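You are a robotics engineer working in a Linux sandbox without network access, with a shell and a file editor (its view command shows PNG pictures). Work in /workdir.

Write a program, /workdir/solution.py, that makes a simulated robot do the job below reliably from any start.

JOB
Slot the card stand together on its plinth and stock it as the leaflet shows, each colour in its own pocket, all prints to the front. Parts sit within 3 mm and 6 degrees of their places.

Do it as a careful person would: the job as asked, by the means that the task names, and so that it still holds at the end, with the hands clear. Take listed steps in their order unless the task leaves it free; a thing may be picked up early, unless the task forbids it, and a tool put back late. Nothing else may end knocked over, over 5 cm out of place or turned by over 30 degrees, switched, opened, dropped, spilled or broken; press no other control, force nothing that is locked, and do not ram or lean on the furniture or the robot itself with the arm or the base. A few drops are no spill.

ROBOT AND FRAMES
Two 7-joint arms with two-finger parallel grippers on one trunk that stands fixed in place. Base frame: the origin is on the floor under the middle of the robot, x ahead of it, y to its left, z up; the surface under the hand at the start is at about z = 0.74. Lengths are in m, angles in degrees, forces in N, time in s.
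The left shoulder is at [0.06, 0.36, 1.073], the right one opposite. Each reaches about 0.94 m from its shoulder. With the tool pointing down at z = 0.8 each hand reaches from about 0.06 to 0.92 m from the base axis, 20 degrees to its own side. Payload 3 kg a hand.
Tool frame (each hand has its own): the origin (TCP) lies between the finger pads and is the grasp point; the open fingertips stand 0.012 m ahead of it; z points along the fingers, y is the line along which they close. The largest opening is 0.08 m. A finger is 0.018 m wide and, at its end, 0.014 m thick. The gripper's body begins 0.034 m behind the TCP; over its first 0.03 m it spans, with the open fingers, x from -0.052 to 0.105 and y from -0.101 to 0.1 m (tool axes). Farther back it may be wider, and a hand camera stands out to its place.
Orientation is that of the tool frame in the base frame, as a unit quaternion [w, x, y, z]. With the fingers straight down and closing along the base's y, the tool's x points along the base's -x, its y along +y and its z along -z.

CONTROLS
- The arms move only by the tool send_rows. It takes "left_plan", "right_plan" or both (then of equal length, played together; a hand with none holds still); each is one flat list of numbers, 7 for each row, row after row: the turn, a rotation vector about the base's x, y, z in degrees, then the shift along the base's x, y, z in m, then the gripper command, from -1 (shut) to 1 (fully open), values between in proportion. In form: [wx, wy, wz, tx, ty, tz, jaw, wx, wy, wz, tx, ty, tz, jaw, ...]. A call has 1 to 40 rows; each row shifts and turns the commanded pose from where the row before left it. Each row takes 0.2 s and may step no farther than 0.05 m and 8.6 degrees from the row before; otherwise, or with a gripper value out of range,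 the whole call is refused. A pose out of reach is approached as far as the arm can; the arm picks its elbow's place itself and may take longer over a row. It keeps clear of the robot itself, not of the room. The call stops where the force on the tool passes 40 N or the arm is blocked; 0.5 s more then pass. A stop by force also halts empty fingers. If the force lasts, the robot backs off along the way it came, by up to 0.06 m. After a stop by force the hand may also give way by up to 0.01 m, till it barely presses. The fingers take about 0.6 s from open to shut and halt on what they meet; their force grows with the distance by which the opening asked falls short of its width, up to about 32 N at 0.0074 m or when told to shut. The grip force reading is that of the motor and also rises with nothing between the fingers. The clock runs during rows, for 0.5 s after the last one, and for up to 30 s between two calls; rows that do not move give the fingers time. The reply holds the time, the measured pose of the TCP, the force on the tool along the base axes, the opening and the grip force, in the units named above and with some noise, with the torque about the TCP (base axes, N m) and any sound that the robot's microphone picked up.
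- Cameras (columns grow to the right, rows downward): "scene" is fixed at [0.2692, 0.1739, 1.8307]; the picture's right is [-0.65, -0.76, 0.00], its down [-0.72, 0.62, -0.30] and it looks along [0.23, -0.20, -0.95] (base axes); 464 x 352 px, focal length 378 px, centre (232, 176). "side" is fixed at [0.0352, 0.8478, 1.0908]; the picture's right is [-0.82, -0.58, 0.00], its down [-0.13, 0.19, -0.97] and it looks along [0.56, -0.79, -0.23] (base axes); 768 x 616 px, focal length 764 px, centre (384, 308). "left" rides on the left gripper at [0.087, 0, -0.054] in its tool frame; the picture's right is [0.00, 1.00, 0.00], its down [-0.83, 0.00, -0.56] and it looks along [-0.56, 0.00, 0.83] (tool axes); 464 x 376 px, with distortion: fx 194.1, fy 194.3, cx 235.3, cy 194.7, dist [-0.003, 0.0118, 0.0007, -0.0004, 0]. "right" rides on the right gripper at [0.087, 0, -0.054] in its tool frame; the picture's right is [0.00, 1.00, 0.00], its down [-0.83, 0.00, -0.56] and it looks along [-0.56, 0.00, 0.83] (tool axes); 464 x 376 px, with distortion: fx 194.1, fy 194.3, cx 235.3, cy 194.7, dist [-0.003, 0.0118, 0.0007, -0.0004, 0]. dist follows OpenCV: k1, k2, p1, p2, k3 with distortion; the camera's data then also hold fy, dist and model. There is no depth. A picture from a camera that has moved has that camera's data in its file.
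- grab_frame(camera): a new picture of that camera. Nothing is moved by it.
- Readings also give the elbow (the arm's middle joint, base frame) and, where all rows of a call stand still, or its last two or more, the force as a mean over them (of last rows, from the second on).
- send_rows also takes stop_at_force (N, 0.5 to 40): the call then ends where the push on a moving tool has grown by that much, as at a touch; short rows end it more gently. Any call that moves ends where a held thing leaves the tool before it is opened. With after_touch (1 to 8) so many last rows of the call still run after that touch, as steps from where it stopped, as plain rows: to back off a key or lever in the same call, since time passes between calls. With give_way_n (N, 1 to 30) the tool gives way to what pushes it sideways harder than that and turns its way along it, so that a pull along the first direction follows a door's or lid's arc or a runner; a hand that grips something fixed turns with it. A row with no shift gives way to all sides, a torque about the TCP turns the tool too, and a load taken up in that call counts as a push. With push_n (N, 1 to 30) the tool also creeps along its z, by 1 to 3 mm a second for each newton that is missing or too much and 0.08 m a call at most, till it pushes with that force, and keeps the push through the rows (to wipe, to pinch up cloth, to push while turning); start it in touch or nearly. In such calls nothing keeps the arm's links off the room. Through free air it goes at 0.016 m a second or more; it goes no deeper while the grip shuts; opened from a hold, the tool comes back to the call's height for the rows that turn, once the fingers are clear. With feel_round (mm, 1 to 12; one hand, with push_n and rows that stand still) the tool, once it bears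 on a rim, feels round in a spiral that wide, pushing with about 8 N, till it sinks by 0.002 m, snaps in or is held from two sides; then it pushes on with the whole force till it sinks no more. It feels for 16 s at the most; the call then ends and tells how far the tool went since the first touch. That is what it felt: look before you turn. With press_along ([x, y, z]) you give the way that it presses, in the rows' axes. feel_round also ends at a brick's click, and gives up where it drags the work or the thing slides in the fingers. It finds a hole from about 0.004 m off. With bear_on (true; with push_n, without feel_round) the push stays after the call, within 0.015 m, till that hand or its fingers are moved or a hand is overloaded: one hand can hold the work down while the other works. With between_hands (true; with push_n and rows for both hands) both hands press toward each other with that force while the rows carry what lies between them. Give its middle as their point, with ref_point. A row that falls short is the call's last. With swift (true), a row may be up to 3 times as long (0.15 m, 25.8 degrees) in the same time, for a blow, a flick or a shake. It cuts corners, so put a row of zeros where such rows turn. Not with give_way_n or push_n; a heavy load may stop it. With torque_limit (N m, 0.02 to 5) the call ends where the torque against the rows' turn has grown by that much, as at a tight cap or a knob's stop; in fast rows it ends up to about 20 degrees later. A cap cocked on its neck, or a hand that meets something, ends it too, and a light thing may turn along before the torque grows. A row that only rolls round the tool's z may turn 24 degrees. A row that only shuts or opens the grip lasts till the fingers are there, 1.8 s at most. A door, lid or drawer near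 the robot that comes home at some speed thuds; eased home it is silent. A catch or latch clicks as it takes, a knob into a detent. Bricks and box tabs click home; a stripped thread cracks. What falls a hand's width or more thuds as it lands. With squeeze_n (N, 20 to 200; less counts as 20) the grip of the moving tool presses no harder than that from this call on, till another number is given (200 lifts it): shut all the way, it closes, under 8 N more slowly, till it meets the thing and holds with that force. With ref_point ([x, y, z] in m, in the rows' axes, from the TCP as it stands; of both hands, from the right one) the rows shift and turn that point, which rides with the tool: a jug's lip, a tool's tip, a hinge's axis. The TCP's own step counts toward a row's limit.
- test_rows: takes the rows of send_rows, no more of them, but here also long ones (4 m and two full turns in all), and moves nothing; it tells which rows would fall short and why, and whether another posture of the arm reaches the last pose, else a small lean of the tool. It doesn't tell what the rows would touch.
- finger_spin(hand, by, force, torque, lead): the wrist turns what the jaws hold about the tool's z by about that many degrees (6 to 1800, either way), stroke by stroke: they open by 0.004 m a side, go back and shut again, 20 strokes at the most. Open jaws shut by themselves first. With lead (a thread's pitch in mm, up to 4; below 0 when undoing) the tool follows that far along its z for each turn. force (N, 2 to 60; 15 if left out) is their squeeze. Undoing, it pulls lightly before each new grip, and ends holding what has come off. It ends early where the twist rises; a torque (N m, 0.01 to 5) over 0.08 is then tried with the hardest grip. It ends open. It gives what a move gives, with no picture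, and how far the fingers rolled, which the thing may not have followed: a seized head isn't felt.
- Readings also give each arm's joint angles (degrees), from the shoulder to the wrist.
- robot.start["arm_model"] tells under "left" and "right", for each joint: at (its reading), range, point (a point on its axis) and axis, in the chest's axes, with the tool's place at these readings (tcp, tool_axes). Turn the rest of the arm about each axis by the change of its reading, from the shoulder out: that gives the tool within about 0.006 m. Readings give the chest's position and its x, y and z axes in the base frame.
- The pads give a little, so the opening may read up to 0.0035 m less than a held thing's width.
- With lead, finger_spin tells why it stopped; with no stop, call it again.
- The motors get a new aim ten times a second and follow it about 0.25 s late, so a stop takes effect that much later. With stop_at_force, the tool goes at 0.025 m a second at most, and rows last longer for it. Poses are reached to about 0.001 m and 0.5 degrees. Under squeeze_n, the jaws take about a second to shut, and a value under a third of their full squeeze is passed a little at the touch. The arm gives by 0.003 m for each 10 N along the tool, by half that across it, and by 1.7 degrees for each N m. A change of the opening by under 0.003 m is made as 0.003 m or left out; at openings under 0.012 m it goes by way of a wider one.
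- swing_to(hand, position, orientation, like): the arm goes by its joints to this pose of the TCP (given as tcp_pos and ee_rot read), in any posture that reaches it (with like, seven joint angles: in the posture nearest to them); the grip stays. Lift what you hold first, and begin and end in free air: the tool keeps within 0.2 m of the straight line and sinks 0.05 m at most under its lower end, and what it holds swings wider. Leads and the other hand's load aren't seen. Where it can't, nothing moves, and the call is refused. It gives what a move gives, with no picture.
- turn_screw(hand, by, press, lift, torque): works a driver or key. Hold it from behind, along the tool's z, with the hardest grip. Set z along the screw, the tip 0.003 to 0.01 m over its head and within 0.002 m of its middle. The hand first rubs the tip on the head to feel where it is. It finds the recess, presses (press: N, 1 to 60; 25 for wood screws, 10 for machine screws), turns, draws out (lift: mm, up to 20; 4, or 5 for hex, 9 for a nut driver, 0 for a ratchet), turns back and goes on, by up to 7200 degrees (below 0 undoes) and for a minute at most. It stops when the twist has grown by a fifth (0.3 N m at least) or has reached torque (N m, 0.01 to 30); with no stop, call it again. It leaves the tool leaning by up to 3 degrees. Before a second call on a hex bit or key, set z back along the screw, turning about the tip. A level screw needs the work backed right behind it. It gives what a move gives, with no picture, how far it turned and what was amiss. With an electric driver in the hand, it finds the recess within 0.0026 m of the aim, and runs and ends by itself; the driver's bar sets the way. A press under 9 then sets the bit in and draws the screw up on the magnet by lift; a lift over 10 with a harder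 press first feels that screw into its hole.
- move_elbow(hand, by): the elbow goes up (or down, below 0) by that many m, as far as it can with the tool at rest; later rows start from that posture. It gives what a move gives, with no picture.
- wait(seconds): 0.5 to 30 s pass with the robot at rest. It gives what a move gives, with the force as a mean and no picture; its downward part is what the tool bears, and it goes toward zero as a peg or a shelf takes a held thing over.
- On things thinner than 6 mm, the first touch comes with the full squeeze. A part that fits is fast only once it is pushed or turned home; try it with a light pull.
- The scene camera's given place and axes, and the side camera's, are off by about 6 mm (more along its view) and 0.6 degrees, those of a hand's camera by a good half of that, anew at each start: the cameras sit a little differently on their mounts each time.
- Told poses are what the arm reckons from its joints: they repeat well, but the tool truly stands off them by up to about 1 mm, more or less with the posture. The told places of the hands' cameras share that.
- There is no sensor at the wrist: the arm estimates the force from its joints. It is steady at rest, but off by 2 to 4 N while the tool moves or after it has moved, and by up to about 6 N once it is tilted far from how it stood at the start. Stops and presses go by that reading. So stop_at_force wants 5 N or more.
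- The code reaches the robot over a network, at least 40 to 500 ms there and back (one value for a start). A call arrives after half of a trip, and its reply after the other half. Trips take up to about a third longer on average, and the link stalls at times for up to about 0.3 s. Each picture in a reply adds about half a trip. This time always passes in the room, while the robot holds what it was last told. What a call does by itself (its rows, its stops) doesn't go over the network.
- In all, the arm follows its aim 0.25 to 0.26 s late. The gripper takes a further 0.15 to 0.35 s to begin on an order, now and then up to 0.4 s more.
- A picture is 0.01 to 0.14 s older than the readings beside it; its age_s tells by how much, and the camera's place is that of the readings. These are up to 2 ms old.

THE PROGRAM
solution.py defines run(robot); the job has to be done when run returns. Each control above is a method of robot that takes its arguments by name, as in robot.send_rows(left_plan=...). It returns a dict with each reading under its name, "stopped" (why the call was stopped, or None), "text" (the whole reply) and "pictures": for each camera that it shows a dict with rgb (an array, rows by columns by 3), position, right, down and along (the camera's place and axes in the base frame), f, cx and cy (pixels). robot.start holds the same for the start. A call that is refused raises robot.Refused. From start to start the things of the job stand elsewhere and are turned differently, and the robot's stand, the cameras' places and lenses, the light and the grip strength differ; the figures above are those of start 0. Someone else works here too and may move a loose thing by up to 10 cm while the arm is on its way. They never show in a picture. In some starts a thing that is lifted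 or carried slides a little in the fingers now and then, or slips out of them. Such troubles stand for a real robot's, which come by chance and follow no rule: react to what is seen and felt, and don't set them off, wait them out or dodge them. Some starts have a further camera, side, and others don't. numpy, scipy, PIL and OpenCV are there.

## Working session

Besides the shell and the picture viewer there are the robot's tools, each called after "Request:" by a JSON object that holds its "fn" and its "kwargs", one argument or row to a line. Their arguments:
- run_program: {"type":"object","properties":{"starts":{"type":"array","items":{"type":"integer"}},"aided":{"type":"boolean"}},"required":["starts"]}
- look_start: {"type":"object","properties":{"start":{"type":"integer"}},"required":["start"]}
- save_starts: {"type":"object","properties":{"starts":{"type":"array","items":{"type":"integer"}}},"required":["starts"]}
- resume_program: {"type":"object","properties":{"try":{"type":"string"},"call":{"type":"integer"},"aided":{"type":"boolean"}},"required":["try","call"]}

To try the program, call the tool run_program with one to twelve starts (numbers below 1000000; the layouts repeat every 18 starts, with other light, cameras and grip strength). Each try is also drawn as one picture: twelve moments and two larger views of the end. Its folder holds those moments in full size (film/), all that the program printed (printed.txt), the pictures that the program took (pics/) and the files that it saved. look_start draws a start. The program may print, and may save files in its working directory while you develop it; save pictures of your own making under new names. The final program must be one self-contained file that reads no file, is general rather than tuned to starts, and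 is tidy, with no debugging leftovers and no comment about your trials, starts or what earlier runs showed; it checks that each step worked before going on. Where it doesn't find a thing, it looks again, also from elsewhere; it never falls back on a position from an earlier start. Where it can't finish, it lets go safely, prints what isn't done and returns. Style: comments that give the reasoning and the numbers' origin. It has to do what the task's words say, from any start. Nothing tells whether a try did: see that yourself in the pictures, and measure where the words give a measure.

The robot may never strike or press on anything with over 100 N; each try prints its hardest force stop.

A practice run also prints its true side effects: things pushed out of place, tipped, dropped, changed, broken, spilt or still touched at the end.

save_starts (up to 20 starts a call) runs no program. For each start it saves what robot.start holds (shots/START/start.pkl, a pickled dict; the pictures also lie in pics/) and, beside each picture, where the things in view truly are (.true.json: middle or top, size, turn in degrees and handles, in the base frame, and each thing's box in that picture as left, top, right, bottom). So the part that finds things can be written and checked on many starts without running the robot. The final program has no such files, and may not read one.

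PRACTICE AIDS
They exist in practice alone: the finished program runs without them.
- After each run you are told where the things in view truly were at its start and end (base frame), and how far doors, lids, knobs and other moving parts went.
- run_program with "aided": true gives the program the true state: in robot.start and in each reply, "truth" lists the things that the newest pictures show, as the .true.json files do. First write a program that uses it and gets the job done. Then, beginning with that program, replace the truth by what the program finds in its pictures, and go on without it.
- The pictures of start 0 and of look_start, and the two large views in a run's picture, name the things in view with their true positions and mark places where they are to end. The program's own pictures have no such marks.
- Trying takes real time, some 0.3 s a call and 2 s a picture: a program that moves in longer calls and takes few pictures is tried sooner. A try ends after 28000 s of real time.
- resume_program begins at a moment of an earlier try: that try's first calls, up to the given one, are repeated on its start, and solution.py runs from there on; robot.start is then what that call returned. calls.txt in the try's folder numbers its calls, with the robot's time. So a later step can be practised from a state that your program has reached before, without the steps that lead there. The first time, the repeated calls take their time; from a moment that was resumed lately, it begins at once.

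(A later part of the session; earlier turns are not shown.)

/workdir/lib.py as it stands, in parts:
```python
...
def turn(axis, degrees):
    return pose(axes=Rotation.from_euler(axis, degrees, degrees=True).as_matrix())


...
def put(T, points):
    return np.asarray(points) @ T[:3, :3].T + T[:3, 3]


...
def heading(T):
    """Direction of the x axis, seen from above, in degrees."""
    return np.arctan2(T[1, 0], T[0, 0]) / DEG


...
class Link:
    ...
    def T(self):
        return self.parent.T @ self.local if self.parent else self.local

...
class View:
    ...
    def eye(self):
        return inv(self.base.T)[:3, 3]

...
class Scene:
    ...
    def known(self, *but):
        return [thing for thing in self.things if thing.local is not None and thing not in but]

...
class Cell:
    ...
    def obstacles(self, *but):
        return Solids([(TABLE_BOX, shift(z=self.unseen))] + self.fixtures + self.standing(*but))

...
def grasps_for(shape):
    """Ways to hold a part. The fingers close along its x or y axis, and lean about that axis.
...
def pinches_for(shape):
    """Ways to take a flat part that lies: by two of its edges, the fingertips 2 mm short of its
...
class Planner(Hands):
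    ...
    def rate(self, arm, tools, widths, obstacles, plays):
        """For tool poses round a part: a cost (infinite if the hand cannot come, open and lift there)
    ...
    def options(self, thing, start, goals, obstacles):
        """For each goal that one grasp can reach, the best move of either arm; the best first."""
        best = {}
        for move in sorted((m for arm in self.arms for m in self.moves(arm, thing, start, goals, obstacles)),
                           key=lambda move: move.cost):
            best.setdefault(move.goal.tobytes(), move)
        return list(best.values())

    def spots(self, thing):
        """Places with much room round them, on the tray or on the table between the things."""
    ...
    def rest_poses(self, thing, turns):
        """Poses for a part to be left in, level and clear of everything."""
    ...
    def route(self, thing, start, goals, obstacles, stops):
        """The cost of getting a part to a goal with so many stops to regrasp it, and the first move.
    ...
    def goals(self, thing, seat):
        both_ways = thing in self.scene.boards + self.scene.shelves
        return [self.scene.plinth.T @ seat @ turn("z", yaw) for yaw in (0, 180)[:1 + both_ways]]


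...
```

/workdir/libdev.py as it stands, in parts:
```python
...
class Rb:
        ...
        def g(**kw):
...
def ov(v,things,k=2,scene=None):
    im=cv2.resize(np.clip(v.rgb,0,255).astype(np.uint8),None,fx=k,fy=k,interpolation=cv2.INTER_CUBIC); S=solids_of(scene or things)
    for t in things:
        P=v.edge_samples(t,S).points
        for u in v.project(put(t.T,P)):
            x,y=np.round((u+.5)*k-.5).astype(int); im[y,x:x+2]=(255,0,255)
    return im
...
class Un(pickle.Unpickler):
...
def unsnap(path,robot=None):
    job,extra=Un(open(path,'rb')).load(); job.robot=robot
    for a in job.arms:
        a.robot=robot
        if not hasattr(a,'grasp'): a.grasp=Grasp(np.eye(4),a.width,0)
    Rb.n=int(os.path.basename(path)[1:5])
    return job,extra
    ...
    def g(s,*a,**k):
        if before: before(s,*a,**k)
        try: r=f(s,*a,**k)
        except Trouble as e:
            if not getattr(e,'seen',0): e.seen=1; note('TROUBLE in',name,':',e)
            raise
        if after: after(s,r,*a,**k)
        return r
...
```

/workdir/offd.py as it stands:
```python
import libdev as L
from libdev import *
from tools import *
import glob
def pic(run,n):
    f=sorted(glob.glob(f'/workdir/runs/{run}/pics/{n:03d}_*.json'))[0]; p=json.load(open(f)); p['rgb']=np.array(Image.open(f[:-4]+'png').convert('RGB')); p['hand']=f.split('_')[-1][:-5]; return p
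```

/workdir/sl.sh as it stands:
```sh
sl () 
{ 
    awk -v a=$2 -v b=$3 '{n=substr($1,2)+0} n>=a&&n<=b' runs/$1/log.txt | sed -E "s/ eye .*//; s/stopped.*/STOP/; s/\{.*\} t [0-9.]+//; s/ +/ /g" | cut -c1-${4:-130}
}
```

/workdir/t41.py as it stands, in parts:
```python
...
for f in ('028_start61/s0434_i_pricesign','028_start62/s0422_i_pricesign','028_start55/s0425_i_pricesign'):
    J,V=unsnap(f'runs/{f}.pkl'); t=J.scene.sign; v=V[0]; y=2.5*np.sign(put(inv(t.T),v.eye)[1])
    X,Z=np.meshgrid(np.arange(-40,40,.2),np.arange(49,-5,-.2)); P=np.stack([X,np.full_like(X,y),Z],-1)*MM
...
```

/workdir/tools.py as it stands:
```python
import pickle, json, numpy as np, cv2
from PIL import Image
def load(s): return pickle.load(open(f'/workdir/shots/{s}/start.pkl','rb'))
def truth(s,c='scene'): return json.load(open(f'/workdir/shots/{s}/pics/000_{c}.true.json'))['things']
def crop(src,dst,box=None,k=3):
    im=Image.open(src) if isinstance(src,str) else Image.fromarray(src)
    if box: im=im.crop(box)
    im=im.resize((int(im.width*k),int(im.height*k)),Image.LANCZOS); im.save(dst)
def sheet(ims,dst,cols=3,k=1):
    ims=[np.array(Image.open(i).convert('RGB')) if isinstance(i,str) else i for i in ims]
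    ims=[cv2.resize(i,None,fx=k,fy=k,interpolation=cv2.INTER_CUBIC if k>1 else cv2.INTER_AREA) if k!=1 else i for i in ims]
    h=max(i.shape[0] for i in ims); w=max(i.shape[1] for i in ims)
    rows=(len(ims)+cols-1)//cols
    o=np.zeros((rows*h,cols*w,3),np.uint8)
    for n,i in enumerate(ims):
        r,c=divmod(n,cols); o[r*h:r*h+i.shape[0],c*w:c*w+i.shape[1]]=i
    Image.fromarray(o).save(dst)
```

```bash
cd /workdir; ls runs/038_start80/*.pkl | head -14 | xargs -n1 basename | tr '\n' ' '; echo; ls runs/038_start85/*.pkl | xargs -n1 basename | tail -22 | tr '\n' ' '; echo; ls runs/038_start87/*.pkl | xargs -n1 basename | tail -22 | tr '\n' ' '; . ./sl.sh; sl 038_start80 76 115 | grep -v "swing\|send_" | cut -c1-200 | head -60
```

```text
s0056_adv_cheek1.pkl s0056_survey.pkl s0058_i_cheek1.pkl s0077_m_cheek1.pkl s0078_rec.pkl s0080_adv_cheek1.pkl s0088_about.pkl s0101_about.pkl s0107_about.pkl s0115_adv_cheek2.pkl s0115_i_cheek1.pkl s0119_i_cheek2.pkl s0136_m_cheek2.pkl s0140_m_cheek2.pkl 
s0108_adv_cheek2.pkl s0117_about.pkl s0121_i_cheek2.pkl s0143_adv_cheek2.pkl s0162_about.pkl s0167_adv_cheek2.pkl s0167_i_cheek2.pkl s0167_rec.pkl s0173_adv_cheek2.pkl s0173_i_cheek2.pkl s0173_rec.pkl s0179_adv_cheek2.pkl s0179_i_cheek2.pkl s0179_rec.pkl s0185_adv_cheek2.pkl s0185_i_cheek2.pkl s0185_rec.pkl s0191_adv_cheek2.pkl s0191_i_cheek2.pkl s0191_rec.pkl s0197_i_cheek2.pkl s0197_rec.pkl 
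s0459_about.pkl s0464_i_purplepack.pkl s0478_adv_yellowpack.pkl s0483_i_greenpack.pkl s0499_adv_yellowpack.pkl s0504_adv_yellowpack.pkl s0504_i_yellowpack.pkl s0504_rec.pkl s0508_adv_yellowpack.pkl s0508_i_yellowpack.pkl s0508_rec.pkl s0512_adv_yellowpack.pkl s0512_i_yellowpack.pkl s0512_rec.pkl s0516_adv_yellowpack.pkl s0516_i_yellowpack.pkl s0516_rec.pkl s0520_adv_yellowpack.pkl s0520_i_yellowpack.pkl s0520_rec.pkl s0524_i_yellowpack.pkl s0524_rec.pkl [77] fit 2 plinth:0.99/379 cheek 1:0.51/207 | plinth[-0.07 -0.4 -0.29 -0. -0. -0.01] cheek 1[ 0.3 -0.11 -0. -0.65 0. 0.4 ] Link[-0
[77] RIVAL cheek 1 [ -0.04 1.97 -28.01 5.14 0.02 -0.23]
[77] fit 2 plinth:0.99/377 cheek 1:0.96/151 | plinth[-0.01 0. -0.01 -0. -0.01 0. ] cheek 1[ 0.05 0.07 -0. 0.09 -0.04 -0.06] Link[-
[77] REL cheek 1 [-0. 2.5 5.32 4.76 0.13 0.17]
[78] TROUBLE in insert : STOP
[78] RECOVER
[80] ADVANCE cheek 1
[80] SEARCH cheek 1
[88] fit 3 cheek 1:0.92/138 | cheek 1[-0.19 -0.21 0. 0.68 0.1 0.09]
[88] inspect cheek 1 left
[92] fit 1 cheek 1:0.53/141 | cheek 1[-0.08 0.1 -0. 0.59 0.03 0.03]
[92] SEARCH base plinth
[101] fit 3 plinth:0.95/493 cheek 1:0.70/168 | plinth[ 0.34 0.65 0. 0. 0. -0.05]
[101] fit 3 plinth:0.95/492 cheek 1:0.71/168 | plinth[1.24 0.59 0. 0. 0. 0.41]
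[101] fit 3 plinth:0.95/492 cheek 1:0.70/168 | plinth[ 1.24 -3.41 0. 0. 0. 0.41]
[101] fit 3 plinth:0.95/492 cheek 1:0.71/168 | plinth[1.24 4.59 0. 0. 0. 0.41]
[101] SEARCH cheek 1
[107] fit 3 cheek 1:0.71/170 | cheek 1[ 0.13 0.21 0. 0.39 -0.14 -0.05]
[115] fit 2 cheek 1:0.62/227 | cheek 1[-0.02 0.4 0.01 1.22 -0.09 -1.15]
[115] fit 2 shelf 1:0.98/115 | shelf 1[-0.05 0.41 -0.17 -0.64 0.24 0.1 ]
[115] fit 2 shelf 2:0.98/88 | shelf 2[-0.29 0.04 -0.65 0.22 0.06 -0.22]
[115] fit 2 shelf 3:0.97/38 | shelf 3[-0.36 0.46 -1.39 1.46 0.56 -0.13]
[115] fit 2 pink pack:0.96/23 | pink pack[-0.02 -0.2 -0.65 -0.16 -0.15 -0.32]
[115] fit 2 red pack:0.94/180 | red pack[ 0.23 -0.23 -0.09 -0.23 -0.1 0.53]
[115] fit 2 yellow pack:1.00/75 | yellow pack[ 0.34 -0.19 -0.42 0.17 -0.17 -0.16]
[115] fit 2 green pack:0.98/124 | green pack[-0.52 0.02 -0.59 -0.58 0.49 0.39]
[115] fit 2 blue pack:1.00/12 | blue pack[-0.04 0.22 -0.61 -0.09 0.35 -0.85]
[115] fit 2 purple pack:0.97/102 | purple pack[-0.47 0.12 -0.68 -0.46 0.42 -0.21]
[115] ADVANCE cheek 2
[115] inspect cheek 2 left
```

```bash
cd /workdir; . ./sl.sh; sl 038_start85 121 167 | grep -v "swing" | cut -c1-170 | head -50; cat > t85.py <<'E'
from offd import *
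L.note=lambda *a:None
ims=[]
for f,name in (('038_start85/s0167_i_cheek2','cheek 2'),('038_start87/s0504_i_yellowpack','yellow pack')):
    J,V=unsnap(f'runs/{f}.pkl'); S=J.scene; t=[x for x in S.things if x.name==name][0]
    print(name,np.round(t.T,3),put(t.T,t.shape.corners)[:,2].min())
    ims.append(np.hstack([ov(v,[t],2,S.known()) for v in V[:2]]))
cv2.imwrite('v/a.png',cv2.resize(np.vstack(ims)[...,::-1],None,fx=.75,fy=.75,interpolation=cv2.INTER_AREA))
E
python t85.py
```

```text
[121] fit 2 cheek 2:0.96/246 | cheek 2[-0.08 -0.62 0.36 0.19 -0.04 0.18]
[121] fit 2 cheek 2:0.96/247 | cheek 2[ 0. -0. 0. -0.01 -0. -0. ]
[121] fit 2 shelf 1:0.75/8 | shelf 1[ 0.19 0.43 0.42 -0.86 0.34 -0.63]
[121] fit 2 shelf 2:0.89/36 | shelf 2[ 0.44 0.05 1.47 0.65 -1.3 -0.02]
[121] fit 2 shelf 3:0.50/2 | shelf 3[-0.08 -0.16 0. 0.16 -0.09 -0.23]
[121] fit 2 green pack:1.00/3 | green pack[-0.03 -0.37 0.25 -0.24 0.15 0.23]
[121] fit 2 purple pack:0.83/6 | purple pack[ 0.08 0.18 0. -0.46 0.21 -0.1 ]
[121] pick cheek 2 left cost 5.3 w 47 open 65 at [-14.39 44.45 80. ] dir [ 0.87 -0. -0.5 ] lean [-0.2 -0.06 -0.98]
[123] send_ l 1 t 236.5 [616.9 306.2 868. ] F [0.2, -0.6, 0.9] gap 79.9 
[124] fit 1 cheek 2:0.99/93 | cheek 2[-0.44 0.09 -1.24 -0.11 0.36 0.02]
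[124] fit 3 cheek 2:0.96/339 | cheek 2[-0.34 0.1 0.1 -0.01 0.13 -0.06]
[125] send_ l 1 t 239.1 [616.7 305.3 867.3] F [-0.1, 0.1, 0.9] gap 64.9 
[126] send_ l 1 t 240.0 [614.4 304.4 854.2] F [-1.6, -0.2, 1.4] gap 64.9 
[127] send_ l 15 [605.5 302.1 810.8] F [0.9, -0.1, 0.9] gap 64.9 
[128] send_ l 1 t 244.5 [605.4 302.5 810.6] F [0.2, -0.2, 0.8] gap 64.9 
[129] send_ l 1 [605.4 302.5 810.7] F [0.6, 0.4, 0.6] gap 46.0 
[130] send_ l 5 t 247.9 [605.4 302.6 850.5] F [-0.3, -0.9, 0.9] gap 46.0 
[130] SETDOWN cheek 2 [0.65 0.2 0.74] [0. 0. 1.]
[131] send_ l 2 t 249.4 [605.1 302.6 905.1] F [-0.6, 0.5, 0.1] gap 46.0 
[133] send_ l 4 t 253.8 [606.3 206.7 853.1] F [1.3, 1.8, 1.1] gap 46.0 
[134] send_ r 3 t 255.3 [ 429.6 -183.3 984.5] F [0.7, 0.0, 0.3] gap 80.1 
[140] send_ l 1 t 262.3 [605.7 206.1 849.7] F [1.0, 1.8, 1.5] gap 46.0 
[141] send_ l 19 [606.2 205.7 819.1] F [0.0, 1.5, 2.6] gap 46.0 STOP
[142] send_ l 1 t 268.1 [606.1 205.7 819.1] F [1.1, 2.0, 2.7] gap 57.0 
[143] send_ l 4 t 269.6 [582.2 164.4 846.4] F [1.4, 3.3, 1.2] gap 57.0 
[143] ADVANCE cheek 2
[143] inspect cheek 2 left
[146] send_ l 4 t 277.6 [582.1 165.3 976.7] F [0.1, 3.1, 0.7] gap 57.0 
[148] send_ l 1 t 282.1 [672.6 250.2 900.1] F [0.2, -2.9, -0.4] gap 79.9 
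[150] send_ l 1 t 283.9 [672.6 250.1 925.1] F [0.1, -0.7, -1.0] gap 79.9 
[152] send_ l 1 t 287.9 [524.2 99.7 875.4] F [2.3, 1.8, 3.2] gap 79.9 
[153] fit 2 cheek 2:0.45/254 | cheek 2[ 0.15 -1.87 0. 0. 0. 0.31]
[153] SEARCH cheek 2
[154] send_ l 1 t 289.8 [524.3 99.4 900. ] F [3.0, 0.3, 1.3] gap 79.9 
[159] send_ l 1 t 295.8 [617.1 2.2 936.4] F [0.0, 2.4, 0.8] gap 79.9 
[161] send_ l 1 t 299.4 [626.6 332.5 938.1] F [0.1, -2.6, -0.4] gap 79.9 
[162] fit 3 cheek 2:0.92/235 | cheek 2[ 0.49 1.46 -1.17 0.63 0.36 -0.62]
[162] FIND cheek 2 True (array([676.97, 242.19, 749.8 ]), array([-1. , 0.05, 0.07]))
[162] fit 3 cheek 2:0.92/235 | cheek 2[-0.01 0.01 -0. 0. -0. -0.02]
[162] fit 3 cheek 2:0.78/237 | cheek 2[ 0. -0.23 0.45 -0.21 -0. 0. ]
[162] fit 3 cheek 2:0.78/237 | cheek 2[ 0. -0.23 0.45 -0.21 -0. 0. ]
[165] send_ l 1 t 306.1 [642.7 200.5 901.8] F [1.0, 1.8, 2.0] gap 79.9 
[167] fit 2 cheek 2:0.77/265 | cheek 2[ 0. -0.04 0.33 0.04 0. -0. ]
[167] fit 2 cheek 2:0.73/263 | cheek 2[ 0.57 0.03 -0.05 -0.04 0.14 0.08]
[167] fit 2 cheek 2:0.74/266 | cheek 2[-0. -0.71 -0.3 -0.54 -0. 0. ]
[167] fit 2 cheek 2:0.74/266 | cheek 2[-0. -0.71 -0.3 -0.54 -0. 0. ]
[167] fit 2 shelf 1:1.00/7 | shelf 1[ 0.14 0.43 0.46 -0.38 0.07 -0.22]
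[167] fit 2 shelf 2:1.00/9 | shelf 2[-0.21 -0.54 0.45 0.59 -0.27 1.01]
[167] fit 2 pink pack:1.00/9 | pink pack[-0. -0.92 -0.18 -0.54 0.35 0.65]
[167] fit 2 red pack:1.00/19 | red pack[ 0.12 -0.31 0.48 -0.33 -0.24 0.15]
cheek 2 [[ 0.   -0.89  0.47  0.65]
 [ 0.    0.47  0.89  0.19]
 [-1.    0.    0.    0.75]
 [ 0.    0.    0.    1.  ]] 0.7512905083933585
yellow pack [[ 0.48 -0.07  0.88  0.7 ]
 [-0.88 -0.04  0.47 -0.19]
 [ 0.   -1.   -0.08  0.76]
 [ 0.    0.    0.    1.  ]] 0.740183405313057
```

View /workdir/v/a.png

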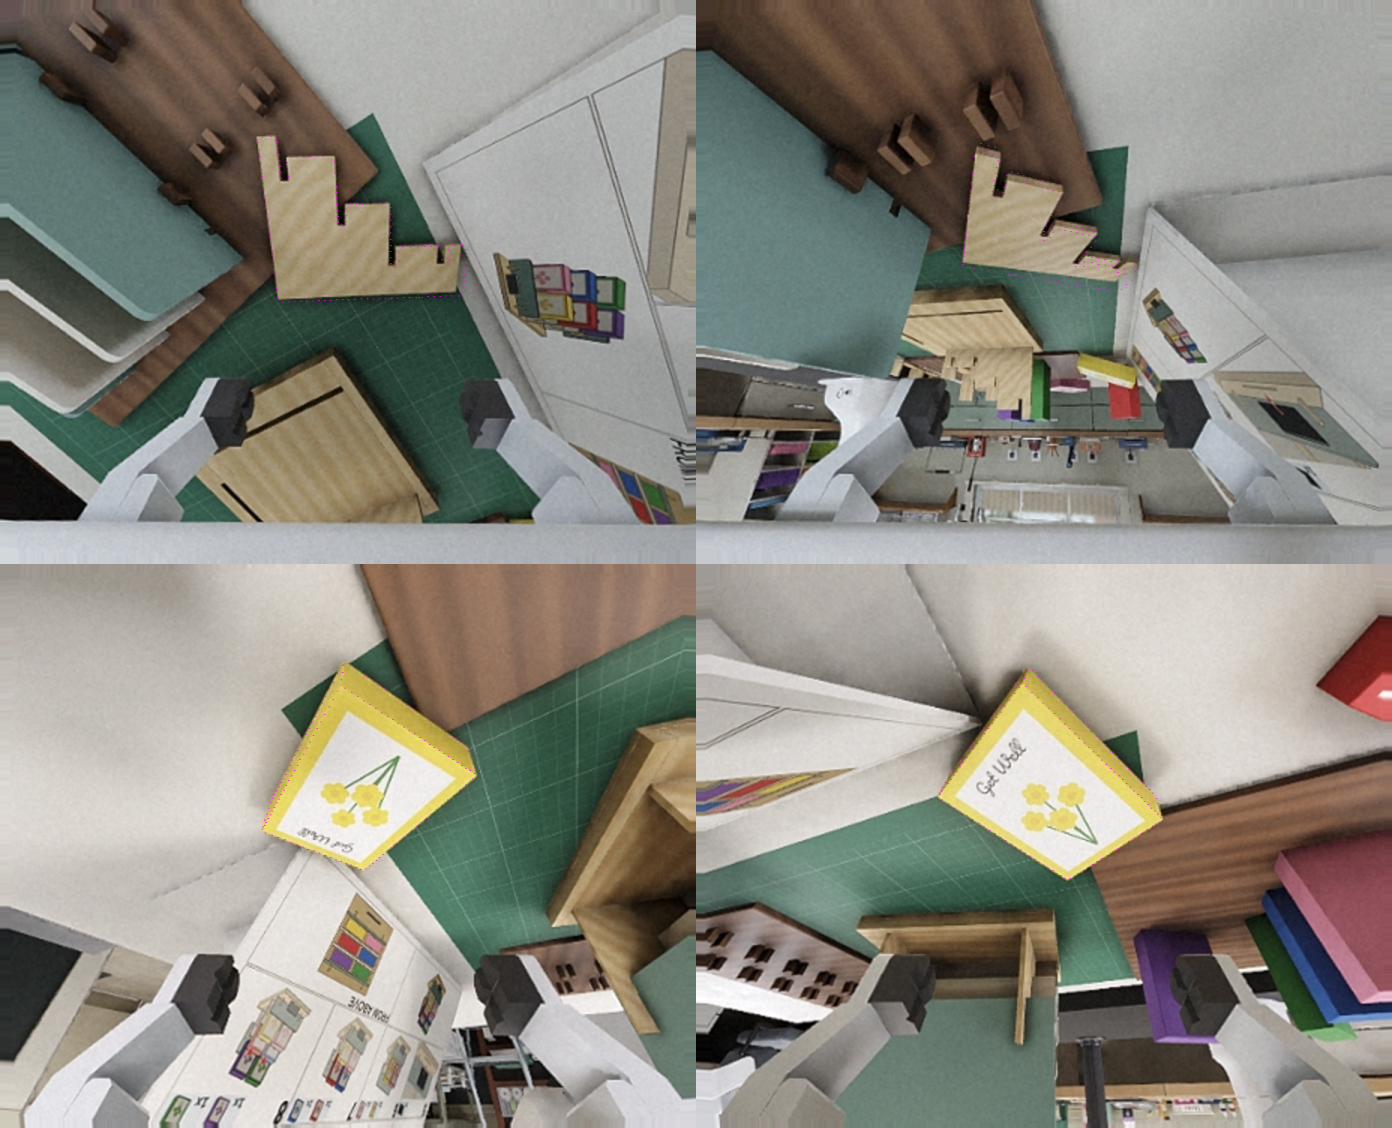

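```bash
cd /workdir; cat > t87.py <<'E'
from offd import *
import time
L.note=lambda *a:None
for f,name in (('038_start85/s0167_i_cheek2','cheek 2'),('038_start87/s0504_i_yellowpack','yellow pack')):
    J,V=unsnap(f'runs/{f}.pkl'); S=J.scene; t=[x for x in S.things if x.name==name][0]
    print(name,'leaflet',np.round(S.leaflet.T[:3],3), 'setbacks',len(J.setbacks))
    G=grasps_for(t.shape)+pinches_for(t.shape); holds=np.array([g.T for g in G]); W=np.array([g.width+g.spare for g in G])
    for wo in ([],[S.leaflet],[S.rack],[S.tray],S.racked,S.packs):
        ob=J.obstacles(t,*wo); out=[]
        for arm in J.arms:
            c,o=J.rate(arm,t.T@holds,W,ob,(18,10,6)); ok=np.nonzero(c<np.inf)[0]; out.append(len(ok))
        print('  without',[w.name for w in wo][:1],out, [ (np.round(G[i].T[:3,3]*1e3),np.round(G[i].T[:3,2],1),round(c[i],1)) for i in ok[:4]])
    print('  spots',np.round(J.spots(t),2))
E
python t87.py
```

```text
cheek 2 leaflet [[ 0.05  0.86  0.5   0.73]
 [-1.    0.04  0.03  0.05]
 [-0.   -0.5   0.87  0.74]] setbacks 0
  without [] [0, 0] []
  without ['leaflet'] [0, 0] []
  without ['rack'] [0, 0] []
  without ['tray'] [0, 0] []
  without ['price sign'] [2, 0] []
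  without ['pink pack'] [0, 0] []
  spots [[ 0.62 -0.27  0.75]
 [ 0.65  0.2   0.74]
 [ 0.65  0.11  0.74]
 [ 0.65  0.02  0.74]]
yellow pack leaflet [[-0.    0.87  0.5   0.75]
 [-1.   -0.   -0.    0.04]
 [-0.   -0.5   0.87  0.74]] setbacks 1
  without [] [0, 33] [(array([0., 0., 0.]), array([ 0.,  1., -0.]), np.float64(1.7)), (array([  0.,   0., -25.]), array([ 0. ,  1. , -0.3]), np.float64(1.8)), (array([  0.,   0., -40.]), array([ 0. ,  1. , -0.3]), np.float64(1.6)), (array([ 0., -5.,  0.]), array([ 0. ,  1. , -0.3]), np.float64(3.5))]
  without ['leaflet'] [0, 100] [(array([ 0.,  0., 25.]), array([ 0.,  1., -0.]), np.float64(3.0)), (array([ 0.,  0., 25.]), array([-0.,  1., -0.]), np.float64(3.1)), (array([0., 0., 0.]), array([ 0. ,  1. , -0.3]), np.float64(2.7)), (array([0., 0., 0.]), array([-0. ,  1. , -0.3]), np.float64(2.8))]
  without ['rack'] [0, 33] [(array([0., 0., 0.]), array([ 0.,  1., -0.]), np.float64(1.7)), (array([  0.,   0., -25.]), array([ 0. ,  1. , -0.3]), np.float64(1.8)), (array([  0.,   0., -40.]), array([ 0. ,  1. , -0.3]), np.float64(1.6)), (array([ 0., -5.,  0.]), array([ 0. ,  1. , -0.3]), np.float64(3.5))]
  without ['tray'] [0, 33] [(array([0., 0., 0.]), array([ 0.,  1., -0.]), np.float64(1.7)), (array([  0.,   0., -25.]), array([ 0. ,  1. , -0.3]), np.float64(1.8)), (array([  0.,   0., -40.]), array([ 0. ,  1. , -0.3]), np.float64(1.6)), (array([ 0., -5.,  0.]), array([ 0. ,  1. , -0.3]), np.float64(3.5))]
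  without ['price sign'] [0, 75] [(array([0., 0., 0.]), array([ 0.,  1., -0.]), np.float64(1.7)), (array([0., 0., 0.]), array([0. , 1. , 0.3]), np.float64(2.0)), (array([  0.,   0., -25.]), array([ 0. ,  1. , -0.3]), np.float64(1.8)), (array([  0.,   0., -25.]), array([ 0.,  1., -0.]), np.float64(1.4))]
  without ['pink pack'] [0, 48] [(array([0., 0., 0.]), array([ 0.,  1., -0.]), np.float64(1.7)), (array([  0.,   0., -25.]), array([ 0. ,  1. , -0.3]), np.float64(1.8)), (array([  0.,   0., -25.]), array([-0. ,  0.9,  0.5]), np.float64(2.0)), (array([  0.,   0., -25.]), array([-0. ,  0.7,  0.7]), np.float64(3.6))]
  spots [[ 0.62 -0.22  0.75]
 [ 0.37 -0.22  0.75]
 [ 0.62 -0.13  0.74]
 [ 0.53 -0.27  0.75]]
```

```bash
cd /workdir; cat > t87.py <<'E'
from offd import *
import time
L.note=lambda *a:None
J,V=unsnap(f'runs/038_start87/s0504_i_yellowpack.pkl'); S=J.scene; t=[x for x in S.things if x.name=='yellow pack'][0]
for p in S.packs: print(p.name,np.round(p.T[:3,3],3),np.round(p.T[2,:3],1),round(heading(p.T)))
print('tray',np.round(S.tray.T[:3,3],3),heading(S.tray.T))
ob=J.obstacles(t); goals=J.goals(t,J.cur); t0=time.time()
turns=[turn(a,g) for a in 'xy' for g in (90,-90)]
rests=J.rest_poses(t,turns); print(len(rests)); O=J.options(t,t.T,rests,ob); print(len(O))
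for m in O[:30]:
    up=J.rest_poses(t,[np.eye(4)]); O2=J.options(t,m.goal,up,ob)
    print(round(m.cost,1),np.round(m.goal[:3,3],2),np.round(m.goal[2,:3],1),round(heading(m.goal)),len(up),len(O2),[round(J.route(t,x.goal,goals,ob,0)[0],1) for x in O2[:6]],round(time.time()-t0))
print([(np.round(u[:2,3],2),round(heading(u)),round(J.route(t,u,goals,ob,0)[0],1)) for u in up])
E
python t87.py 2>&1 | sed 's/np.float64//g; s/array//g' | cut -c1-1500
```

```text
pink pack [ 0.58 -0.37  0.8 ] [ 0. -0.  1.] -90
red pack [ 0.72 -0.38  0.75] [ 0.  -1.   0.1] 53
yellow pack [ 0.7  -0.19  0.76] [ 0.  -1.  -0.1] -62
green pack [ 0.46 -0.34  0.8 ] [0. 0. 1.] -150
blue pack [ 0.52 -0.37  0.8 ] [-0.  0.  1.] -90
purple pack [ 0.47 -0.24  0.8 ] [0. 0. 1.] -121
tray [ 0.49 -0.31  0.74] -90.56849991776852
8
0
Traceback (most recent call last):
  File "/workdir/t87.py", line 13, in <module>
    print([(np.round(u[:2,3],2),round(heading(u)),round(J.route(t,u,goals,ob,0)[0],1)) for u in up])
                                                                                                ^^
NameError: name 'up' is not defined. Did you mean: 'np'?
```

```bash
cd /workdir; python - <<'E'
import cv2,glob,numpy as np
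fs=sorted(glob.glob('shots/*/pics/*scene*.png'))+sorted(glob.glob('shots/*/*scene*.png'))
print(len(fs),fs[:3])
ims=[cv2.imread(f) for f in fs[:12]]
cv2.imwrite('v/a.png',np.vstack([np.hstack(ims[i:i+4]) for i in (0,4,8)]))
E
cat src/e_find.py
```

```text
18 ['shots/0/pics/000_scene.png', 'shots/1/pics/000_scene.png', 'shots/10/pics/000_scene.png']
# ---------------------------------------------------------------- finding things by their colours

def merits(*wanted, worth=1.0, **special):
    """What a pixel of each kind says for a surface of the wanted kinds. The ground speaks against
    it; the colour of some other thing says nothing, since that thing may stand in front."""
    table = dict.fromkeys(NAMES, 0.0)
    table.update(white=-1, pale=-0.7, brown=-1, mat=-1, other=-0.5, dark=-0.3)
    if "brown" in wanted or "white" in wanted:
        table.update(wood=-0.3)
    if "wood" in wanted or "white" in wanted:
        table.update(pale=worth / 2)  # overexposed wood, or white in warm light
    table.update(dict.fromkeys(wanted, worth), **special)
    return tuple(table.values())


def only(kind, worth=1.0):
    return tuple(worth * (name == kind) for name in NAMES)


class Pattern:
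    """Surface points with their area normals, and the merits that hold at each."""

    def __init__(self, *patches):
        self.points = np.concatenate([p for p, _, _ in patches]).astype(np.float32)
        self.normals = np.concatenate([n for _, n, _ in patches]).astype(np.float32)
        self.tables = tuple(dict.fromkeys(table for _, _, table in patches))
        self.layer = np.concatenate([np.full(len(p), self.tables.index(table)) for p, _, table in patches])


def pattern_of(thing, pitch):
    points, normals = thing.shape.skin(pitch)
    if thing.colour == "white":  # the table is white too, so it counts in full only on darker ground
        return Pattern((points, normals, merits("white", worth=0.2, print=1)))
    if thing.shape is SIGN:  # shadows are dark too, but do not end where it does
        margin = Shape([[-46, 46, -1, 1, -11, 55]], [[-39, 39, -1, 1, -4, 48]]).skin(pitch)
        return Pattern((points, normals, merits("dark", white=-0.5)), (*margin, only("dark", -0.7)))
    if thing.shape is not PACK:
        return Pattern((points, normals, merits(thing.colour)))
    # The label is 64 x 86 mm, white with flowers in the pack's colour. White counts for it only
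    # where the colour frames it ("print"), or the table would be taken for a label.
    front = normals[:, 1] < 0
    label = front & (abs(points[:, 0]) < 32 * MM) & (abs(points[:, 2]) < 43 * MM)
    tables = (merits(thing.colour, print=-0.2), merits(thing.colour, print=0.6, white=-0.5, pale=-0.4),
              merits(thing.colour, worth=0.5, print=1, white=-0.1, pale=-0.1, brown=-0.6))
    return Pattern(*[(points[part], normals[part], table)
                     for part, table in zip((~front, front & ~label, label), tables)])


def flat_patch(boxes, pitch, table, cut=()):
    """The face y = 0 of boxes on the leaflet, given as [x0, x1, z0, z1] in mm."""
    points, normals = Shape(*[[[a, b, 0, 1, c, d] for a, b, c, d in rows] for rows in (boxes, cut)]).skin(pitch)
    front = normals[:, 1] < 0
    return points[front], normals[front], table


def leaflet_pattern():
    """The bottom row of the leaflet: the finished stand on the left, the map on the right."""
    plan, cells, stand = [63, 141, 11, 80], [70, 133, 29, 69], [-122, -82, 22, 68]
    return Pattern(flat_patch([plan], 7, merits("wood", worth=2), [cells]),
                   flat_patch([cells], 7, merits(*PACK_COLOURS, worth=3)),
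                   flat_patch([stand], 10, merits(*PACK_COLOURS, "wood", "teal", "dark", "mat", "brown")),
                   flat_patch([[-200, 200, 5, 90]], 16, merits("white", worth=0.3), [plan, [-140, -65, 5, 90]]))


def rack_pattern(parts):
    """The base's bare rim, and the top 20 mm of each part, which its neighbours do not hide."""
    points, normals = RACK.skin(16)
    rim = (normals[:, 2] > 0) & ((abs(points[:, 0]) > 0.1) | (points[:, 1] < -0.1))
    patches = [(points[rim], normals[rim], merits("brown"))]
    for part in parts:
        points, normals = part.shape.skin(20)
        top = points[:, 2] > part.shape.high[2] - (60 if part.shape is CHEEK else 20) * MM
        patches.append((put(part.local, points[top]), normals[top] @ part.local[:3, :3].T, merits(part.colour)))
    return Pattern(*patches)


class Evidence:
    """Views in which the robot and the things already known no longer count."""

    def __init__(self, views, known=(), colour=None):
        self.views, self.kinds, self.maps = views, [], {}
        for view in views:
            kinds, robot = view.kinds.copy(), view.cover(view.robot)
            dark = self._dark_patches(view) if colour == "dark" else np.zeros_like(robot)
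            kinds[view.shows("dark") & (colour == "dark")] = NAMES.index("other")
            kinds[dark] = NAMES.index("dark")
            # The sign may lie on the plinth or lean on the front board; on all else, dark is shadow.
            order = {PLINTH: 0, BOARDS[0]: 2, SIGN: 3}
            for thing in sorted(known, key=lambda thing: order.get(thing.shape, 1)):
                covered = view.cover(Solids([(thing.shape.hull, thing.T)]))
                own = view.shows(thing.colour, "white", "pale", "other", "dark") | (thing.shape is LEAFLET)
                kinds[covered & own] = HIDDEN
                if thing.shape in (PLINTH, BOARDS[0]):
                    kinds[covered & dark] = NAMES.index("dark")
            if colour in PACK_COLOURS:
                framed = self._framed((kinds == NAMES.index(colour)) & ~robot)
                kinds[framed & ~view.shows(*PACK_COLOURS, "mat")] = NAMES.index("print")
            elif colour == "white":
                framed = self._framed(view.shows("mat")) | self._framed(view.shows("brown"))
                kinds[framed & view.shows("white", "pale") & (kinds != HIDDEN)] = NAMES.index("print")
            kinds[robot] = HIDDEN
            self.kinds.append(kinds)

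    @staticmethod
    def _dark_patches(view):
        """Dark areas that could be the sign: no thin shadows, and nothing far wider than it ever looks."""
        def tidied(mask, operation, size):
            return cv2.morphologyEx(np.uint8(mask), operation, np.ones((size, size))) > 0

        dark = view.shows("dark", "white") & (view.rgb.max(2) < GLEAM)
        dark = tidied(tidied(dark, cv2.MORPH_OPEN, 3), cv2.MORPH_CLOSE, 7)  # that fills the lettering in
        count, patches = cv2.connectedComponents(np.uint8(dark))
        return dark & (np.bincount(patches.ravel(), minlength=count) < 6000)[patches]

    @staticmethod
    def _framed(mask):
        """The convex hulls of the mask's patches, with gaps of up to 6 pixels bridged."""
        framed = np.zeros(mask.shape, np.uint8)
        count, patches = cv2.connectedComponents(cv2.dilate(np.uint8(mask), np.ones((7, 7))))
        for i in np.nonzero(np.bincount(patches[mask], minlength=count) > 40)[0]:
            cv2.fillConvexPoly(framed, cv2.convexHull(cv2.findNonZero(np.uint8(mask & (patches == i)))), 1)
        return framed > 0

    def match(self, pattern, poses, blur):
        """For each pose, the area (m2) that bears the pattern out, less the area against it."""
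        key = pattern.tables, blur
        if key not in self.maps:
            self.maps.clear()  # they are large, so only the latest are kept
            self.maps[key] = [np.stack([cv2.GaussianBlur(np.float32(table)[kinds], (0, 0), blur)
                                        for table in pattern.tables]) for kinds in self.kinds]
        gain = np.zeros(len(poses))
        for view, layers in zip(self.views, self.maps[key]):
            C = (view.base.T @ poses).astype(np.float32)
            points = C[:, :3, :3] @ pattern.points.T + C[:, :3, 3:]
            facing = -((C[:, :3, :3] @ pattern.normals.T) * points).sum(1) / np.sqrt((points ** 2).sum(1))
            depth = np.maximum(points[:, 2], 0.01)
            u, v = [(points[:, a] / depth * view.focal[a] + view.centre[a] + 0.5).astype(np.int32) for a in (0, 1)]
            inside = (u >= 0) & (u < view.size[0]) & (v >= 0) & (v < view.size[1]) & (facing > 0)
            gain += (layers[pattern.layer, v * inside, u * inside] * facing * inside).sum(1)
        return gain

    def share(self, pattern, T):
        """Of the area that says something, the net share for the pattern; and that area per view."""
        either = copy.copy(pattern)
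        either.tables = tuple(tuple(map(abs, table)) for table in pattern.tables)
        area = self.match(either, T[None], 0.7)[0]
        return self.match(pattern, T[None], 0.7)[0] / max(area, 1e-9), area / len(self.views)

    def likely_places(self, colours, region, height, count):
        """Places in the region ((x0, x1), (y0, y1)) where most views show one of the colours."""
        lattice = np.insert(grid(region, 0.015), 2, height, axis=2)
        places = lattice.reshape(-1, 3)
        heat, sights = np.zeros(len(places)), np.full(len(places), 1.5)  # one view alone proves little
        for view, kinds in zip(self.views, self.kinds):
            masks = np.stack([np.isin(kinds, [NAMES.index(c) for c in colours]), kinds != HIDDEN], 2)
            found = cv2.remap(cv2.GaussianBlur(np.float32(masks), (0, 0), 7),
                              np.float32(view.project(lattice)), None, cv2.INTER_NEAREST)
            heat += np.sqrt(found[..., 0].ravel())
            sights += found[..., 1].ravel()
        return places[np.argsort(-heat / sights)[:count]]

    def climb(self, pattern, poses, wander, blurs, keep, loose=None, ceiling=0):
        """The best few of the poses, each moved by trial and error to where it matches best.
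        `wander` is the spread of the first trials, about the base axes. A `loose` shape rests
        with its lowest corner between the table and the ceiling (m) over it."""
        random = np.random.default_rng(0)
        for blur in blurs:
            gain = np.concatenate([self.match(pattern, poses[i:i + 1000], blur) for i in range(0, len(poses), 1000)])
            poses = poses[np.argsort(-gain)[:keep]]
            for shrink in (1, 0.8, 0.6, 0.5):
                moves = from_twist(random.normal(size=(len(poses), 16, 6)) * wander * shrink * blur / blurs[0]
                                   * (random.random((len(poses), 16, 6)) < 0.6) * (np.arange(16) > 0)[:, None])
                trials = np.repeat(poses[:, None], 16, 1)
                trials[..., :3, :3] = moves[..., :3, :3] @ trials[..., :3, :3]
                trials[..., :3, 3] += moves[..., :3, 3]
                if loose:
                    foot = (trials[..., 2, :3] @ loose.corners.T).min(-1) + trials[..., 2, 3] - TABLE
                    trials[..., 2, 3] += np.clip(foot, 0, ceiling) - foot
                gain = self.match(pattern, trials.reshape(-1, 4, 4), blur).reshape(-1, 16)
                poses = trials[np.arange(len(poses)), gain.argmax(1)]
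            keep = max(keep // 2, 2)
        return poses[np.argsort(-gain.max(1))]


def grid(region, pitch):
    return np.stack(np.meshgrid(*[np.arange(a, b, pitch) for a, b in region]), -1)


def every_way(places, rests, yaws):
    """Poses for all places, ways to rest (poses over a place on the ground) and yaws."""
    turned = np.array([turn("z", yaw) @ rest for rest in rests for yaw in yaws])
    poses = np.tile(turned, (len(places), 1, 1, 1))
    poses[..., :2, 3] += places[:, None, :2]
    poses[..., 2, 3] += TABLE
    return poses.reshape(-1, 4, 4)


def resting(shape, *turns):
    """The shape, turned in these ways, on the ground with its middle over the origin."""
    out = []
    for T in turns:
        corners = put(T, shape.corners)
        out.append(pose(-np.r_[put(T, shape.middle)[:2], corners[:, 2].min()]) @ T)
    return out


class Scene:
    """All things of the job, with their poses as far as they are known."""

    REGION = ((0.2, 0.92), (-0.66, 0.62))  # the table within the arms' reach

    def __init__(self):
        self.plinth = Thing("plinth", PLINTH, "wood")
        self.leaflet = Thing("leaflet", LEAFLET, "white")
        self.rack, self.tray = Thing("rack", RACK, "brown"), Thing("tray", TRAY, "brown")
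        self.cheeks = [Thing(f"cheek {i + 1}", CHEEK, "wood") for i in range(2)]
        self.boards = [Thing(f"board {i + 1}", shape, colour)
                       for i, (shape, colour) in enumerate(zip(BOARDS, ("teal", "white", "white", "teal")))]
        self.sign = Thing("price sign", SIGN, "dark")
        self.shelves = [Thing(f"shelf {i + 1}", SHELF, "wood") for i in range(3)]
        self.packs = [Thing(f"{colour} pack", PACK, colour) for colour in PACK_COLOURS]
        self.racked = [self.sign, *self.boards, *self.cheeks]  # as the rack holds them
        self.things = [self.plinth, self.leaflet, self.rack, self.tray, *self.racked, *self.shelves, *self.packs]

    def known(self, *but):
        return [thing for thing in self.things if thing.local is not None and thing not in but]

    def family(self, thing):
        """The thing and all that rides on it."""
        return [part for part in self.known() if thing in part.chain]

    def find_plinth(self, views):
        evidence, plinth = Evidence(views, self.known(self.plinth)), self.plinth
        places = evidence.likely_places(["wood", "pale"], self.REGION, TABLE + 0.016, 150)
        starts = every_way(places, resting(PLINTH, np.eye(4)), range(-180, 0, 30))
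        best = evidence.climb(pattern_of(plinth, 16), starts, spread((12, 12, 0), (0, 0, 8)), (5, 2.5, 1.2), 8)[0]
        if evidence.share(pattern_of(plinth, 16), best)[0] < 0.5:
            return False
        # Its outline is nearly square; only the slots tell which side is the front.
        trials = []
        for yaw in (0, 90, 180, 270):
            plinth.local = best @ turn("z", yaw)
            sight = fit(views, [plinth], {plinth: spread((8, 8, 0), (0, 0, 5))}, self.known(), (6, 4, 3, 2))
            trials.append((sight[plinth][0], yaw, plinth.local))
        plinth.local = max(trials)[2]
        return True

    def find_base(self, base, views):
        """Looks for the plinth or the rack, with what is on it, within 0.12 m of where it was."""
        before, family, patches = base.T, self.family(base), []
        for part in family:
            T, (points, normals) = inv(before) @ part.T, part.shape.skin(18)
            # The parts hide one another, so the colour of any of them will do.
            patches.append((put(T, points), normals @ T[:3, :3].T, merits(part.colour, white=0, pale=0)))
        starts = every_way(grid(before[:2, 3:] + [-0.12, 0.13], 0.02).reshape(-1, 2), resting(base.shape, np.eye(4)),
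                           heading(before) + np.arange(-36, 37, 12))
        rough = Evidence(views, self.known(*family)).climb(
            Pattern(*patches), starts, spread((8, 8, 0), (0, 0, 5)), (5, 2.5, 1.2), 8)[0]
        trials = [(0.55, before)]
        # A fit may take one rim of a 5 mm edge for the other, so it is begun from either side too.
        for base.local in (before, rough, rough @ shift(y=4), rough @ shift(y=-4)):
            sight = fit(views, family, {base: spread((8, 8, 0), (0, 0, 4))}, self.known(), (6, 4, 3, 2, 1.5))
            trials.append((share_of(sight.values()), base.local))
        base.local = max(trials, key=lambda trial: trial[0])[1]
        return base.local is not before

    def find_leaflet(self, views):
        evidence, pattern = Evidence(views, self.known(self.leaflet)), leaflet_pattern()
        # It stands on a ledge 4 mm high; the starts have the map's middle over their place.
        lean = turn("x", -30)
        rest = pose(-put(lean, np.array([102, 0, 45]) * MM) * [1, 1, 0] + [0, 0, 4 * MM]) @ lean
        places = evidence.likely_places(PACK_COLOURS + ("wood",), ((0.55, 1.05), (-0.6, 0.5)), TABLE + 0.043, 400)
        starts = every_way(places, [rest], (-110, -90, -70))
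        for _ in range(4):
            best = evidence.climb(pattern, starts, spread((6, 6, 0), (0, 0, 2.5)), (3, 2, 1, 0.7), 12)[0]
            colours = self._map_colours(evidence, best).sum(0)
            # A pack that stands there looks much like the map, but has one colour only.
            if evidence.share(pattern, best)[0] > 0.5 and (colours > 0.03 * colours.sum()).sum() >= 4:
                self.leaflet.local = best
                return True
            starts = starts[np.linalg.norm(starts[:, :2, 3] - best[:2, 3], axis=1) > 0.05]
        return False

    @staticmethod
    def _map_colours(evidence, leaflet):
        """How much of each pack colour (columns) shows in each of the map's cells (rows)."""
        areas = np.zeros((6, 6))
        for (i, (x, z)), (j, colour) in itertools.product(enumerate(MAP_CELLS), enumerate(PACK_COLOURS)):
            cell = Pattern(flat_patch([[x - 11, x + 11, z - 3, z + 3]], 3, only(colour)))
            areas[i, j] = evidence.match(cell, leaflet[None], 0.7)[0]
        return areas

    def read_map(self, views):
        """The packs in the order of the map's cells, or None if the views leave a doubt."""
        areas = self._map_colours(Evidence(views, self.known(self.leaflet)), self.leaflet.T)
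        order = areas.argmax(1)
        clear = len(set(order)) == 6 and (areas.max(1) > 0.6 * areas.sum(1)).all()
        return [self.packs[j] for j in order] if clear else None

    def find_rack(self, views):
        evidence, rack = Evidence(views, self.known(self.rack, *self.racked)), self.rack
        for i, part in enumerate(self.racked):  # 45 mm apart, the cheeks' tall ends to the right
            part.parent, part.local = rack, shift(0, 45 * (i - 3), 8) @ turn("z", -90 * (part.shape is CHEEK))
        pattern = rack_pattern(self.racked)
        # Floor and carpet share its colours, so every place is tried.
        starts = every_way(grid(self.REGION, 0.025).reshape(-1, 2), resting(RACK, np.eye(4)), range(-150, -29, 15))
        rack.local = evidence.climb(pattern, starts, spread((10, 10, 0), (0, 0, 5)), (5, 3, 1.5, 0.7), 16)[0]
        shown = [rack, *self.racked]
        sight = fit(views, shown, {rack: spread((5, 5, 1), (0, 0, 2))}, self.known(), (4, 3, 2, 1.5))
        found = np.median([share for share, _ in sight.values()]) > 0.5
        if not found:
            for thing in shown:
                thing.local, thing.parent = None, None
        return found

    def find_tray(self, views):
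        evidence, pattern = Evidence(views, self.known(self.tray)), pattern_of(self.tray, 22)
        # The floor is brown too, so the search keeps to where the shelves and packs lie.
        middle = np.median([thing.T[:2, 3] for thing in self.shelves + self.packs if thing.local is not None], 0)
        places = evidence.likely_places(["brown"], middle[:, None] + [-0.15, 0.15], TABLE + 0.008, 150)
        starts = every_way(places, resting(TRAY, np.eye(4)), range(-180, 0, 30))
        self.tray.local = evidence.climb(pattern, starts, spread((15, 15, 0), (0, 0, 6)), (6, 3, 1.5), 8)[0]
        fit(views, [self.tray], {self.tray: spread((10, 10, 0), (0, 0, 3))}, self.known(), (8, 5, 3, 2))

    def find_loose(self, thing, views, region=REGION, heights=(0.02, 0.06)):
        """Looks for a part that stands, leans or lies in the region, with its middle near one of
        these heights over the table; says whether it is there."""
        others, shape = self.known(thing, self.tray, self.rack), thing.shape
        across = "y" if shape is CHEEK else "x"
        leans = (0, 90, -90, 30, -30, 60, -60) if thing in self.racked else (0, 90, -90)
        rests = resting(shape, *[turn(across, lean) for lean in leans], *[turn("y", 90)] * (shape is PACK))
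        coarse, fine, middle = pattern_of(thing, 16), pattern_of(thing, 7), pose(shape.middle)
        ceiling, before = max(heights) - 0.044, (thing.local, thing.parent)
        for _ in range(3):
            evidence, starts = Evidence(views, others, thing.colour), []
            for height in heights:
                places = evidence.likely_places([thing.colour, "print"][thing.colour == "white":], region,
                                                TABLE + height, 35 + 215 * (shape is SIGN))  # much is dark
                poses = every_way(places, rests, range(0, 360, 20))
                poses[:, 2, 3] += np.clip(TABLE + height - (poses @ middle)[:, 2, 3], 4 * MM, ceiling - 8 * MM)
                starts.append(poses)
            rough = evidence.climb(coarse, np.concatenate(starts), spread((7, 7, 3), (5, 5, 9)), (4, 3), 24,
                                   shape, ceiling)[:6]
            both_ways = np.concatenate([rough, rough @ middle @ turn("z", 180) @ inv(middle)])
            thing.parent = None
            thing.local = evidence.climb(fine, both_ways, spread(2.5, 3), (2, 1.3, 0.7), 6, shape, ceiling)[0]
            edges, count = fit(views, [thing], {thing: spread(4, 5)}, self.known(), (3, 2, 1.5, 1.5))[thing]
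            # In its true pose a part bears out well over half of its area and of its edges.
            if evidence.share(fine, thing.T)[0] > 0.4 and edges > 0.5 and count > 25:
                return True
            others.append(copy.copy(thing))  # something else of that colour: look past it
        thing.local, thing.parent = before
        return False

    def colour_fits(self, thing, views):
        """Edges alone can be found in wood grain too; this asks whether the colour is there."""
        if thing.shape is SIGN:
            return self._darkness(thing, views) > (0.6 if thing.parent else 0.3)  # lying, it mirrors the lamps
        evidence = Evidence(views, self.known(thing, self.tray, self.rack), thing.colour)
        return evidence.share(pattern_of(thing, 7), thing.T)[0] > -0.3

    def read_print(self, pack, views):
        """Turns a pack's frame so that its print is on the right face and the right way up,
        as far as the views show that."""
        if self._label(pack, views, 12.2) > self._label(pack, views, -12.2):
            pack.local, pack.read = pack.local @ turn("z", 180), False
        top, bottom = [self._writing(pack, views, end) for end in (1, -1)]
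        if not pack.read and abs(top - bottom) > 0.028 and max(top, bottom) >= 0.05:
            pack.local, pack.read = pack.local @ turn("y", 180 * (bottom > top)), True

    def orient(self, part, views):
        """Turns the frame of the sign or a board, whose outline is the same any way round, so that
        its price or its notches are where they show. Of equally good ways it takes the one nearest
        to how the part stood before."""
        if part.shape is SIGN:
            faces = [[[x, -2.7, z + up] for up in (0, 11) for z in (26, 29) for x in range(-26, 27, 2)]]
        else:
            faces = [[[side * x, y, z] for x in (CHEEK_X, CHEEK_X - 10) for side in (1, -1) for z in (2, 4, 6, 8)]
                     for y in (-2.7, 2.7)]
        before, middle, trials = part.local, pose(part.shape.middle), []
        earlier = part.T if part.last is None else part.last
        for flip in [np.eye(4)] + [turn(axis, 180) for axis in "xyz"]:
            part.local = before @ middle @ flip @ inv(middle)
            alike = (part.T * earlier)[:3, :3].sum(0) @ [0.005, 0, 0.01]
            trials.append((self._contrast(part, faces, views) + alike, part.local))
        part.local = max(trials, key=lambda trial: trial[0])[1]

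    def _contrast(self, part, faces, views):
        """How much the first half of a face's marks differs from the second. The price makes that
        0.3 or more, and a plain face under 0.1; unseen counts as 0.15."""
        found = []
        for marks, view in itertools.product(faces, views):
            colours, seen, sharpness = self._colours(part, marks, view)
            both = seen.reshape(2, -1).all(0)
            if sharpness > 0.3 and both.mean() > 0.4:
                first, second = colours.reshape(2, -1, 3)[:, both].mean(1)
                found.append(abs(first - second).sum() / (first + second).sum())
        return max(found, default=0.15)

    def _colours(self, thing, marks, view):
        """The colours at marks (mm) on a part's front or back, which of them are in sight, and how
        many pixels a mm makes there, as the mean of both ways across the face."""
        marks = np.array(marks) * MM
        sight = put(inv(thing.T), view.eye) - marks.mean(0)
        facing = max(sight[1] * np.sign(marks[0, 1]), 0) / np.linalg.norm(sight)
        marks = put(thing.T, marks)
        at, hidden = view.project(marks), solids_of(self.known(thing)).hide(marks, view.eye)
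        seen = (at > 2).all(1) & (at < np.array(view.size) - 3).all(1) & ~hidden & ~view.robot.hide(marks, view.eye)
        colours = cv2.remap(view.rgb, np.float32(at[None]), None, cv2.INTER_LINEAR)[0] / view.cast + 1
        return colours, seen, view.focal[0] * MM / np.linalg.norm(sight) * np.sqrt(facing)

    def _darkness(self, sign, views):
        """The share of the sign's faces in sight that is dark."""
        dark = []
        for y, view in itertools.product((-2.7, 2.7), views):
            marks = [[x, y, z] for x in range(-30, 31, 6) for z in range(4, 41, 4)]
            colours, seen, sharpness = self._colours(sign, marks, view)
            dark += list(colours[seen & (sharpness > 0.25)].max(1) < GLEAM)
        return sum(dark) / max(len(dark), 1)

    def _label(self, pack, views, y):
        """How much the views speak for a label on this face. In any light, the least of red, green
        and blue is over 0.8 of the greatest on a label, and under 0.7 on plain card."""
        marks, votes = [[x, y, z] for x in range(-26, 27, 13) for z in range(-36, 37, 12)], 0
        for colours, seen, sharpness in (self._colours(pack, marks, view) for view in views):
            if seen.sum() >= 8 and sharpness > 0.35:
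                paleness = np.percentile(colours[seen].min(1) / colours[seen].max(1), 60)
                votes += np.clip(paleness - 0.75, -0.1, 0.1) * sharpness ** 2
        return votes

    def _writing(self, pack, views, end):
        """How much darker the label is 34 mm from its middle than just above and below. The greeting
        makes that 0.08 to 0.3 at the top; beside the stems it is 0.02 at most. Unseen counts as 0.05."""
        marks = [[x, -12.2, end * z] for z in (25.5, 32.5, 35, 40.5) for x in np.r_[-18:-8:1.5, 9:19:1.5]]
        best = 0.55, 0.05
        for colours, seen, sharpness in (self._colours(pack, marks, view) for view in views):
            if seen.all() and sharpness > best[0]:
                rows = colours.reshape(4, -1).mean(1)
                best = sharpness, 1 - rows[1:3].sum() / rows[::3].sum()
        return best[1]
```

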